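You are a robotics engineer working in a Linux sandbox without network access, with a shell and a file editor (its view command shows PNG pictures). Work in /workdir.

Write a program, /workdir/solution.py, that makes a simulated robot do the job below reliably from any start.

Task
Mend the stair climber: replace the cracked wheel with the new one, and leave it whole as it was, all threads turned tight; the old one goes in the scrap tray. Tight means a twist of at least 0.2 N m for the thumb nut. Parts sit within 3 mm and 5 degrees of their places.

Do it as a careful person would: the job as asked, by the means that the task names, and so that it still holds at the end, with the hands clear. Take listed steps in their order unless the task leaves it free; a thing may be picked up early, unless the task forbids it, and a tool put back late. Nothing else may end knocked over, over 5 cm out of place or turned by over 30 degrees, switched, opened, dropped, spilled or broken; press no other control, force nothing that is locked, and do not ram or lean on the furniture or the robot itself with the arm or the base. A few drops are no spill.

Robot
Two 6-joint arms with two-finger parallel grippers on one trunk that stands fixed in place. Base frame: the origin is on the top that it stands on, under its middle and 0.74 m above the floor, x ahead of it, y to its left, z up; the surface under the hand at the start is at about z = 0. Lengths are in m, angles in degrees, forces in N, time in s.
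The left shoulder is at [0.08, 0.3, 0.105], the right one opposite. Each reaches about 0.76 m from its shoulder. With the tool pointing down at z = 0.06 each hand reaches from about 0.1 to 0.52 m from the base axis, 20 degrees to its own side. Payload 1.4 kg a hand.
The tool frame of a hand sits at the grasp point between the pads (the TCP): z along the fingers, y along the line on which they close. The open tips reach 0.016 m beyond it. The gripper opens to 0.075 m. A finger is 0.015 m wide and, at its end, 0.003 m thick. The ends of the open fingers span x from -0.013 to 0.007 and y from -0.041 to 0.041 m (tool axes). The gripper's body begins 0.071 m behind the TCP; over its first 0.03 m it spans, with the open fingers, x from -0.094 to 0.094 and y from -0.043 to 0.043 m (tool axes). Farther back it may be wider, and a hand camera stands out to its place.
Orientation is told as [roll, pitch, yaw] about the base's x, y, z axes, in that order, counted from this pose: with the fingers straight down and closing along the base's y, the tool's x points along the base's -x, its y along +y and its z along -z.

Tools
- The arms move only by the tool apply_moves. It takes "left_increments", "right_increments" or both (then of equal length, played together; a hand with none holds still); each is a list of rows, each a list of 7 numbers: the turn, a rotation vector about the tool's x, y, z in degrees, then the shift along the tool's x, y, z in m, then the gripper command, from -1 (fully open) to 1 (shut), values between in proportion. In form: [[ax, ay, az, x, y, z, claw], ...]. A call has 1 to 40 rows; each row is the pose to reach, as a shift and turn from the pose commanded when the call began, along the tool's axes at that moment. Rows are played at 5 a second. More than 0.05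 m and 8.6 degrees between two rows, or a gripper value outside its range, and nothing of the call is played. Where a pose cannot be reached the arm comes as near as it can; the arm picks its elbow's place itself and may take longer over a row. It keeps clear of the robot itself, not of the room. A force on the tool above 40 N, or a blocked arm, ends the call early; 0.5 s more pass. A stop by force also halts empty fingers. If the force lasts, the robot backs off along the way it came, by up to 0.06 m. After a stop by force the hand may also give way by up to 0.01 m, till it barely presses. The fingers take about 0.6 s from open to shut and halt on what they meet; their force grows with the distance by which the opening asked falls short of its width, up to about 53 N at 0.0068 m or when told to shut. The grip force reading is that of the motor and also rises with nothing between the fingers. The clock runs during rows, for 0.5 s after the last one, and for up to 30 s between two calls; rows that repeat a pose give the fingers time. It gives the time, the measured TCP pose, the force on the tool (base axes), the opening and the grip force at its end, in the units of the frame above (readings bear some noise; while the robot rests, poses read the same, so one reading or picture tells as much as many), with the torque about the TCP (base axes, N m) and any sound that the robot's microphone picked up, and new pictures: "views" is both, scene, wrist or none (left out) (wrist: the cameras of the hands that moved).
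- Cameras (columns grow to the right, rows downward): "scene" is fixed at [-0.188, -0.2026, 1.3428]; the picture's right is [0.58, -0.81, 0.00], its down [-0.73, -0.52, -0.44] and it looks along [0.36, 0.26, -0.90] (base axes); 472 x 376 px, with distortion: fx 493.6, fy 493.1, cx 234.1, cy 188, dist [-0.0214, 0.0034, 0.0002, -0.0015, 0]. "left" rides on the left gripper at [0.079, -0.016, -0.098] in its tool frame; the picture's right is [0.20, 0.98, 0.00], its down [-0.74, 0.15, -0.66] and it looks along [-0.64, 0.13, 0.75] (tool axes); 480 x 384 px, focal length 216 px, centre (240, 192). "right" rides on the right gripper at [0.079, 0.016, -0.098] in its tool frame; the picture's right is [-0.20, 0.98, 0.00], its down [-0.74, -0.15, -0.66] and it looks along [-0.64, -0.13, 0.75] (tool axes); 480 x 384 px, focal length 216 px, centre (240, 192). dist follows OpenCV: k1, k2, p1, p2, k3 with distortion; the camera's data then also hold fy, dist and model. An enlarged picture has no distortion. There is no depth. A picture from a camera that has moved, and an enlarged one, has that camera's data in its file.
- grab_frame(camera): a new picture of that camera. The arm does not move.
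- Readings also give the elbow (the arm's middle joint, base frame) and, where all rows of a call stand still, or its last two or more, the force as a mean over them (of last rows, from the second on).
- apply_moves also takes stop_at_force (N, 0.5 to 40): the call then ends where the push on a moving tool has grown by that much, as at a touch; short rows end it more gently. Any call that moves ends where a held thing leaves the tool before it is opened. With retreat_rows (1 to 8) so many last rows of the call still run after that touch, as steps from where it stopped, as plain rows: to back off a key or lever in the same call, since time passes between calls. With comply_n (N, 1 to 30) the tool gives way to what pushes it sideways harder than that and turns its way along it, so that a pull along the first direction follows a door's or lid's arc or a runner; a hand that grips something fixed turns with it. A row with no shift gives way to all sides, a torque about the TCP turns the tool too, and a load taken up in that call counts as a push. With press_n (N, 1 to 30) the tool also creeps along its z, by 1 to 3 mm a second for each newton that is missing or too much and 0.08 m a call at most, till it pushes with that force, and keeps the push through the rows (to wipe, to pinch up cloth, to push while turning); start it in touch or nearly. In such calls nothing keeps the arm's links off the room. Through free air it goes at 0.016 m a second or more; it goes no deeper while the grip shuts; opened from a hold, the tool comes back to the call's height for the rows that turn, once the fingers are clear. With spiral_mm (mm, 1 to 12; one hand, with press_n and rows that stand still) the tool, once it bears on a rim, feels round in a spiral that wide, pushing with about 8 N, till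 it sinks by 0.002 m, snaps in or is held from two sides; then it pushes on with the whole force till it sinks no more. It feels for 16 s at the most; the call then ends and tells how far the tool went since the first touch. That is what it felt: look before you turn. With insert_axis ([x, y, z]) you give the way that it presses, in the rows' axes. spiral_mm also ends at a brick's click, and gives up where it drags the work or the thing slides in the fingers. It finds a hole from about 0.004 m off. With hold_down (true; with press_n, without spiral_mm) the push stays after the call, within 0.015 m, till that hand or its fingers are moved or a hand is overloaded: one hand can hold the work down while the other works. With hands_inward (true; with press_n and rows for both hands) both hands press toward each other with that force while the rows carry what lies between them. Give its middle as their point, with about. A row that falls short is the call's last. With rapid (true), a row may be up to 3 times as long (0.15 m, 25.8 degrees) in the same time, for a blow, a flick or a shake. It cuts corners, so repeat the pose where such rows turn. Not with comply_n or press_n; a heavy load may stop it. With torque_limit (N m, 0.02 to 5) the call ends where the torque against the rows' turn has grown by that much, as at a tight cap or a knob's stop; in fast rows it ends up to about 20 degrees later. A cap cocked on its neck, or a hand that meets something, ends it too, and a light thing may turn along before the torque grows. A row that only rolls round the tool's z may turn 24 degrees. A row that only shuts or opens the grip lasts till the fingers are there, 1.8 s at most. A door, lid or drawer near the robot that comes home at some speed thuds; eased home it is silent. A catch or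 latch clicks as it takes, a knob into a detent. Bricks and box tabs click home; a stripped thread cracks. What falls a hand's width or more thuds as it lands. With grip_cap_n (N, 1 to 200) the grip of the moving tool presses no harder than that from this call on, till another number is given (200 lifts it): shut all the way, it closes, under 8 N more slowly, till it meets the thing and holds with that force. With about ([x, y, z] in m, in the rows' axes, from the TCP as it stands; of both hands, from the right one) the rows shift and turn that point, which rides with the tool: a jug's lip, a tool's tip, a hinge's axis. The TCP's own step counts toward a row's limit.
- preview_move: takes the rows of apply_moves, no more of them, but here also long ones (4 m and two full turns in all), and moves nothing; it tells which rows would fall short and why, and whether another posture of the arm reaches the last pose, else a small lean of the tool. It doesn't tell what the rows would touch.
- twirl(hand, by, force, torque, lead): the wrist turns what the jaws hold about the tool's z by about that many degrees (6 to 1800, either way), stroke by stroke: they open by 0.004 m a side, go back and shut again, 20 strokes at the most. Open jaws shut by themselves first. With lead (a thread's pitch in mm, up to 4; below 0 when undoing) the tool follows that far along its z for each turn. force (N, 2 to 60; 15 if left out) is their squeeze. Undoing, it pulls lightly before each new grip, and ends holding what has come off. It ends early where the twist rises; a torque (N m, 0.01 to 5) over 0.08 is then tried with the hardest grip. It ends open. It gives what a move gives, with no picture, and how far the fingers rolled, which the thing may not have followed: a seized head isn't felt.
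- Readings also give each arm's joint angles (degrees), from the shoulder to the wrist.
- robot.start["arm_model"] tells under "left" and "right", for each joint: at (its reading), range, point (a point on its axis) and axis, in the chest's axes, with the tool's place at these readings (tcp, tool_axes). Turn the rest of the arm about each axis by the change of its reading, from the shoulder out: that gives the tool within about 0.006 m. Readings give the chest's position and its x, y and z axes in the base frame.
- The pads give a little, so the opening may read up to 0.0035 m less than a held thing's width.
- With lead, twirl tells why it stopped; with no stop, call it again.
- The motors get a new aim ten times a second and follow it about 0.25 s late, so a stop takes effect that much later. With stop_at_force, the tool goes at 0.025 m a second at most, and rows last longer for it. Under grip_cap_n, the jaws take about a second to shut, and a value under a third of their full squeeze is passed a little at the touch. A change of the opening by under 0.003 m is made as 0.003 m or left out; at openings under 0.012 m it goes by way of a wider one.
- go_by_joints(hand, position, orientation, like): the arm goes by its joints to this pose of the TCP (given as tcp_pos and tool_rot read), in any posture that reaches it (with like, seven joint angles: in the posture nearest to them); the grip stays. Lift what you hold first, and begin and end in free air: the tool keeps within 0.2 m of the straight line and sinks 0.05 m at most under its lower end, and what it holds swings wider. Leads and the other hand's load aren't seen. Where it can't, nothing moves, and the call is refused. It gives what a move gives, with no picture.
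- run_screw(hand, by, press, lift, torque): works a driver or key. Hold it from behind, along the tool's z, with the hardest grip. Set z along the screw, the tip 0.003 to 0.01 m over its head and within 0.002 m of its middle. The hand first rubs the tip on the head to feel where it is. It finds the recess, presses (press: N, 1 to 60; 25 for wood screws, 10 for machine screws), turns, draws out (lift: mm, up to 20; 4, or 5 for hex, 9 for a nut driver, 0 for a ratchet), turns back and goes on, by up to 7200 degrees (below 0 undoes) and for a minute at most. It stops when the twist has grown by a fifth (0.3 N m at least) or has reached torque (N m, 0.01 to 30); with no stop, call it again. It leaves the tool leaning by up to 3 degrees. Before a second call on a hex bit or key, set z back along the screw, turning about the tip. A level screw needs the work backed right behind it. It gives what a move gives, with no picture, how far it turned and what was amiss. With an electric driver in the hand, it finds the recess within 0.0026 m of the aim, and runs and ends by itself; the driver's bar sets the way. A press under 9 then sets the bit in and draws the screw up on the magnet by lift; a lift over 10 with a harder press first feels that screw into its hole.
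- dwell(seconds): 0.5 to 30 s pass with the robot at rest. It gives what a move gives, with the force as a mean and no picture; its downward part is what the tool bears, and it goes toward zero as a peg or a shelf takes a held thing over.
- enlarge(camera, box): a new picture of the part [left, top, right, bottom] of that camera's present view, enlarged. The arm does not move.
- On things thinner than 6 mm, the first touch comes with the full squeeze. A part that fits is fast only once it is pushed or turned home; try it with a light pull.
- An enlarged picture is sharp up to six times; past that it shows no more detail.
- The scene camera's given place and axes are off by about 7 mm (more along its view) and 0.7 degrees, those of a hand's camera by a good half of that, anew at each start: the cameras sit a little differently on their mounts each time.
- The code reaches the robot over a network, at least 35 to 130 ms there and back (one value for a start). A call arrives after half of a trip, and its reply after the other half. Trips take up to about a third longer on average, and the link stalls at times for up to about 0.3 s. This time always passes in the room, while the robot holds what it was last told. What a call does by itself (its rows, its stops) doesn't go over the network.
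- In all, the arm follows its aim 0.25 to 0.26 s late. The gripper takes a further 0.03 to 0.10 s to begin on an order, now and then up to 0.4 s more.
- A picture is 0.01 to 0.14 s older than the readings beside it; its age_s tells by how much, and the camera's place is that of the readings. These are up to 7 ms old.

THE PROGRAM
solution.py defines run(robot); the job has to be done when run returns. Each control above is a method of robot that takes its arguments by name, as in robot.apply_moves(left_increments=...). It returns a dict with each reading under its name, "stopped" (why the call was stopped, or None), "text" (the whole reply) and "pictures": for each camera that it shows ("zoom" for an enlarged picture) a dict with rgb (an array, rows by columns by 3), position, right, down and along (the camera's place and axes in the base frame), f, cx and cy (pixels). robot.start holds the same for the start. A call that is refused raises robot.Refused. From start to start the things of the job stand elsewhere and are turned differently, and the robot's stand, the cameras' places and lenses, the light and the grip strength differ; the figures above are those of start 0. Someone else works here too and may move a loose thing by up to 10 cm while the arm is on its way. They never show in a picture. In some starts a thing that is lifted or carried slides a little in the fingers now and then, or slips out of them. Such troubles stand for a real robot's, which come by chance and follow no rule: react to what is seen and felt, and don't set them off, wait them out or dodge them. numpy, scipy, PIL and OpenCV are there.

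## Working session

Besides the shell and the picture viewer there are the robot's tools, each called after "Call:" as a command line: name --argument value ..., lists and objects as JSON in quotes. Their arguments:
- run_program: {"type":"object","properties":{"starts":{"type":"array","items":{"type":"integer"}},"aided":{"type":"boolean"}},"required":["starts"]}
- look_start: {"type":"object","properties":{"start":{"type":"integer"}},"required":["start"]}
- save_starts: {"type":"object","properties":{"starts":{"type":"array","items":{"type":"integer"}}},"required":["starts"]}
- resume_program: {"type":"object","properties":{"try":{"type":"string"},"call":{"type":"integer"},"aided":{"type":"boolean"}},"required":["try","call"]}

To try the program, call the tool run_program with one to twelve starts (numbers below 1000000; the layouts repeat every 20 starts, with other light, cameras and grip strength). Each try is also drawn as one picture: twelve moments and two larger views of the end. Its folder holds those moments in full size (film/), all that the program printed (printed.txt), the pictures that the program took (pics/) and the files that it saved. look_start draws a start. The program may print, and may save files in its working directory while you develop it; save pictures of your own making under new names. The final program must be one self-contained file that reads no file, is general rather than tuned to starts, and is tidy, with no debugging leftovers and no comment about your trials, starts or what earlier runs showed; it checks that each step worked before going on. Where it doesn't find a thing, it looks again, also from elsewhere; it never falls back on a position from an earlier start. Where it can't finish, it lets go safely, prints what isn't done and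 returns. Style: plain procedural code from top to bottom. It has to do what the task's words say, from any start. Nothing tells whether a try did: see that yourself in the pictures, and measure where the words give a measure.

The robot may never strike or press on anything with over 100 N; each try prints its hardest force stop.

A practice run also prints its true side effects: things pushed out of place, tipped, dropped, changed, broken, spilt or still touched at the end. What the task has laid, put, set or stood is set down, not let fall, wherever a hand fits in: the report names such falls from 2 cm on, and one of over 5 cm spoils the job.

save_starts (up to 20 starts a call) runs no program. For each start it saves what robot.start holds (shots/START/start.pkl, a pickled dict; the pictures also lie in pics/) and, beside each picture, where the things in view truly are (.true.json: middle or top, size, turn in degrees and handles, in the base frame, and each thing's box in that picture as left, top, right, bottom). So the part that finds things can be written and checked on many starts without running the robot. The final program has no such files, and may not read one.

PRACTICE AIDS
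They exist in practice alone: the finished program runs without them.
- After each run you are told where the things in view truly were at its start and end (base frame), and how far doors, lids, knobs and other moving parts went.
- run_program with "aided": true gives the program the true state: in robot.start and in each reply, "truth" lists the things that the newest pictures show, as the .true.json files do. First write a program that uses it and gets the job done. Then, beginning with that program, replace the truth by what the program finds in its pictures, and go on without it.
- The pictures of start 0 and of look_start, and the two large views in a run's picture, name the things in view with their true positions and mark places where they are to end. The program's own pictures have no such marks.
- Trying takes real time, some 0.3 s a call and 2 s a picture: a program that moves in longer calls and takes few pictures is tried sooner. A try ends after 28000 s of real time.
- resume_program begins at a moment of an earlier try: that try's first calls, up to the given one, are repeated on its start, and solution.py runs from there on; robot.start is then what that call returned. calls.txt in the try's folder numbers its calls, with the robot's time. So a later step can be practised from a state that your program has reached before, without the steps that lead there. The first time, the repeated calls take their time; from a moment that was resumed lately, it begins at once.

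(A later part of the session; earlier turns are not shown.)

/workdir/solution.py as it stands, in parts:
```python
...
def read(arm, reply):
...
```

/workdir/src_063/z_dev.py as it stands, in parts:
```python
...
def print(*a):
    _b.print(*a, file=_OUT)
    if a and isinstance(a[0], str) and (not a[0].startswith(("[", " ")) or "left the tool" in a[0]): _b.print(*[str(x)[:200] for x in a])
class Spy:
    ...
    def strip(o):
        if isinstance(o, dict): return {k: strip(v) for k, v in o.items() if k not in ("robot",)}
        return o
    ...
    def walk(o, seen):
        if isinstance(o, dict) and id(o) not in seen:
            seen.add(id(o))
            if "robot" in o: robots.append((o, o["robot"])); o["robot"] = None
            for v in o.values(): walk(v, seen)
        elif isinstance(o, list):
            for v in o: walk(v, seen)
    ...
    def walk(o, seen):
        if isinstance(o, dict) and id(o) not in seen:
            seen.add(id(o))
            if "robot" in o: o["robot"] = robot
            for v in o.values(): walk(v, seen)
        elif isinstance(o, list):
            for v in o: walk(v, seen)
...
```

View /workdir/tmp/a.png

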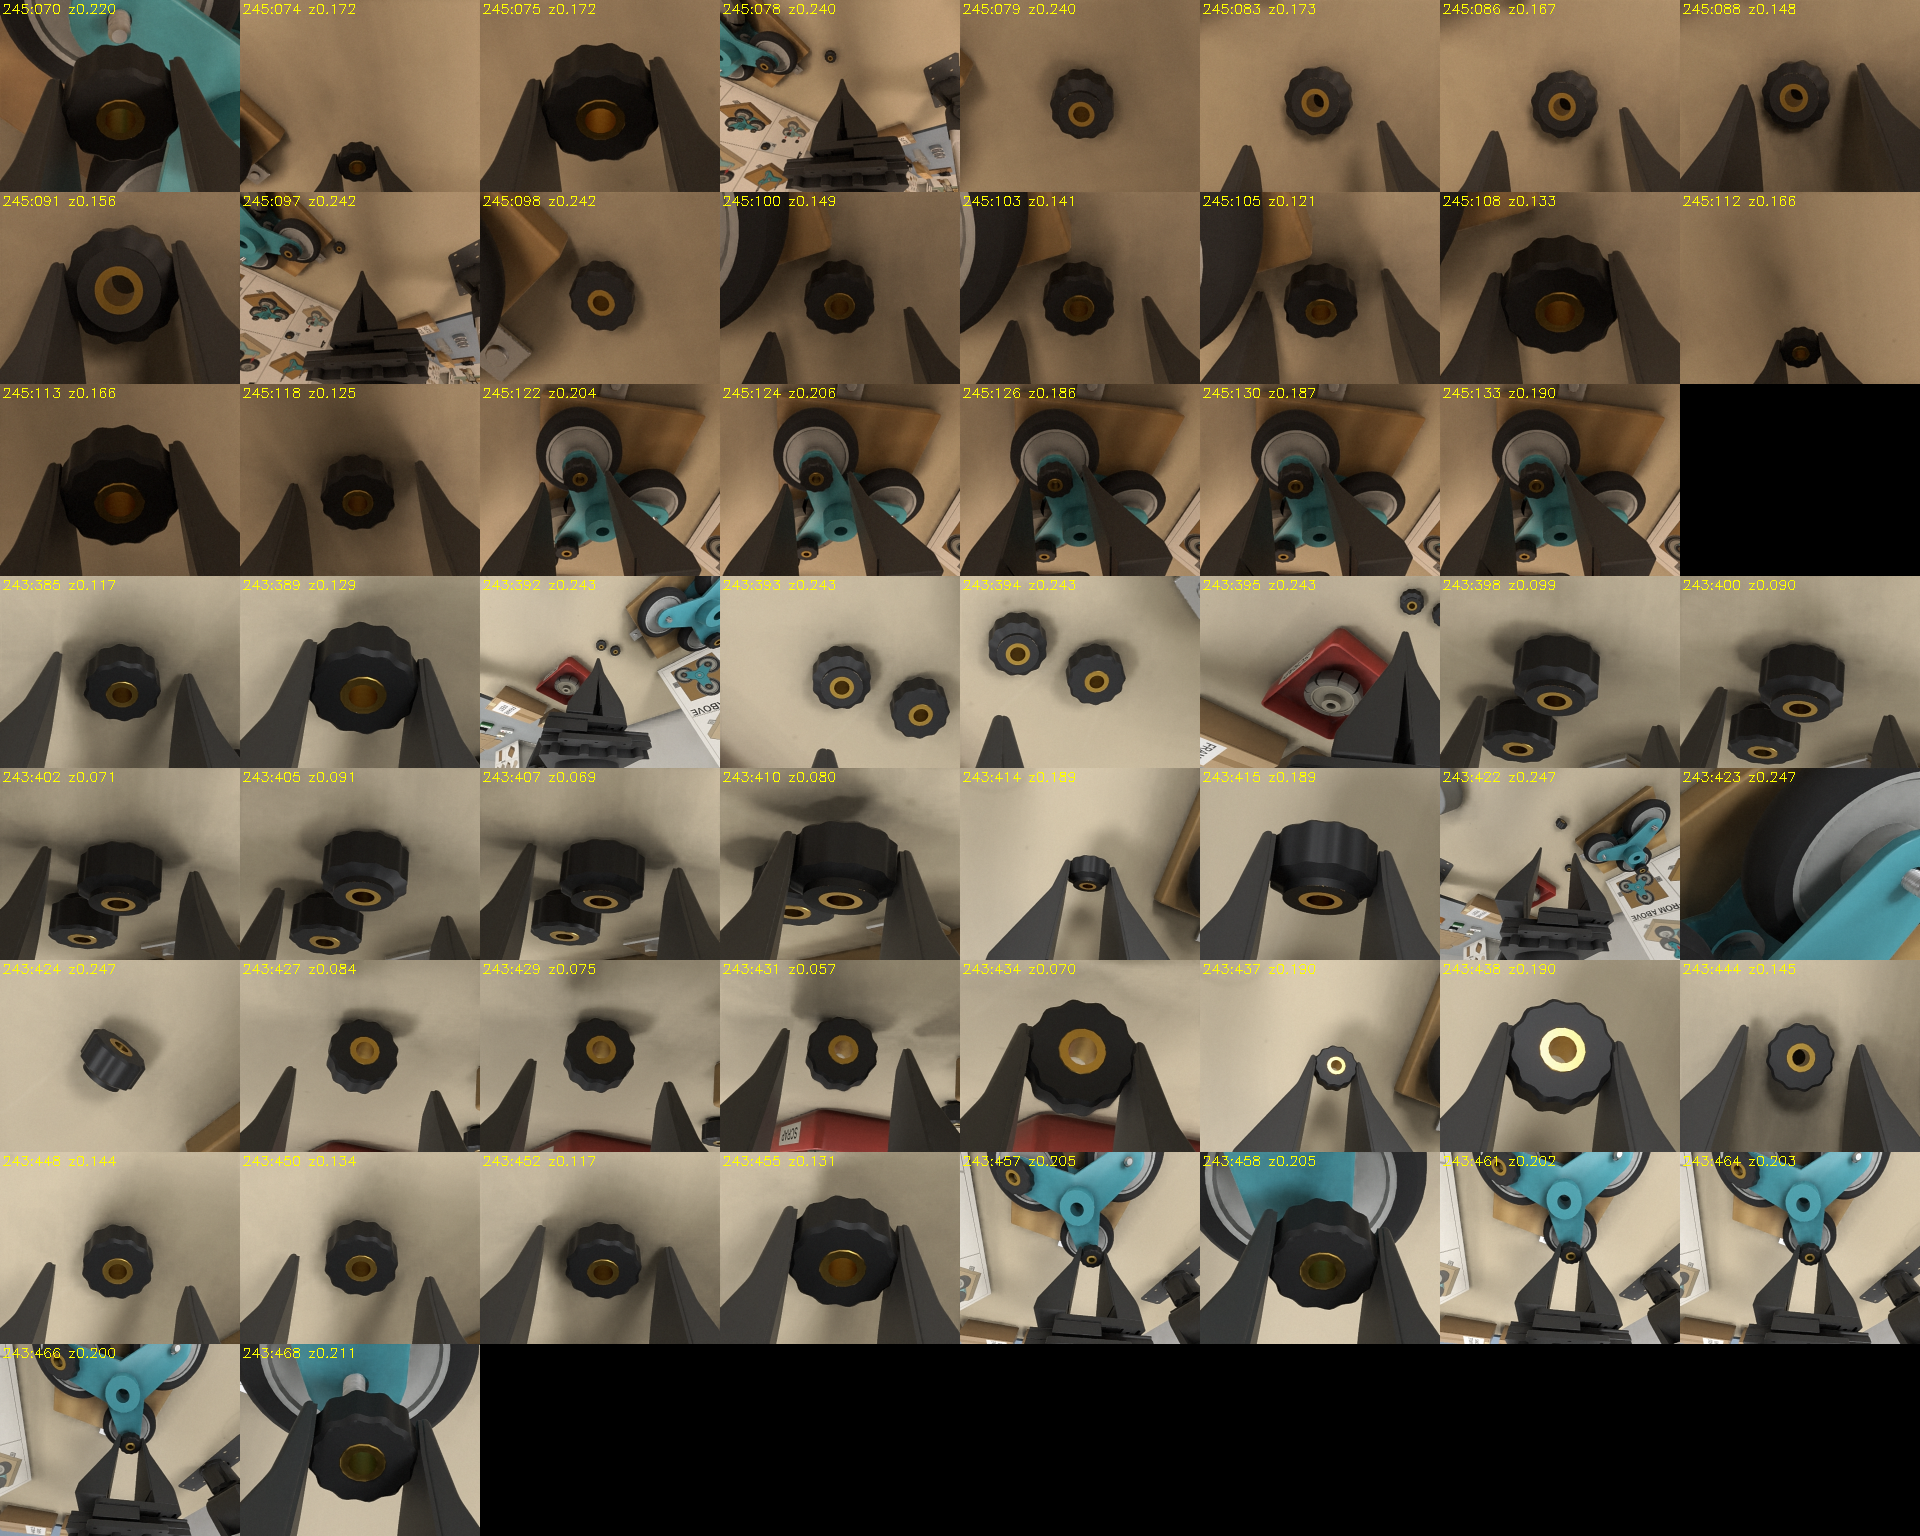

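```bash
cd /workdir && cmp solution.py runs/064_start259/solution.py && cmp solution.py runs/063_start240/solution.py && echo same; python3 - <<'P'
import ast,re
s=open('solution.py').read(); t=ast.parse(s)
used={n.id for n in ast.walk(t) if isinstance(n,ast.Name) and isinstance(n.ctx,ast.Load)}
top=[n.name for n in t.body if isinstance(n,(ast.FunctionDef,ast.ClassDef))]+[x.id for n in t.body if isinstance(n,ast.Assign) for g in n.targets for x in ast.walk(g) if isinstance(x,ast.Name)]
print('unused top-level:',[n for n in top if n not in used])
print('imports:',[ast.unparse(n) for n in ast.walk(t) if isinstance(n,(ast.Import,ast.ImportFrom))])
print('prints:',[l.strip()[:70] for l in s.split('\n') if 'print(' in l])
print('words:',re.findall(r'(?i).*\b(?:trial|debug|todo|truth|aided|earlier run)\b.*',s))
P
```

```text
same
unused top-level: []
imports: ['import cv2', 'import numpy as np', 'from scipy.ndimage import distance_transform_edt, map_coordinates', 'from scipy.spatial import ConvexHull', 'from scipy.spatial.transform import Rotation']
prints: ['print("The", arm["side"], "hand couldn\'t be taken away:", trouble)', 'print("Stopped:", trouble)', 'print("Not done:", "; ".join(not_done(job)))', 'print("The stair climber is mended. Twist on its nuts (N m):", *(f"{nu']
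words: []
```

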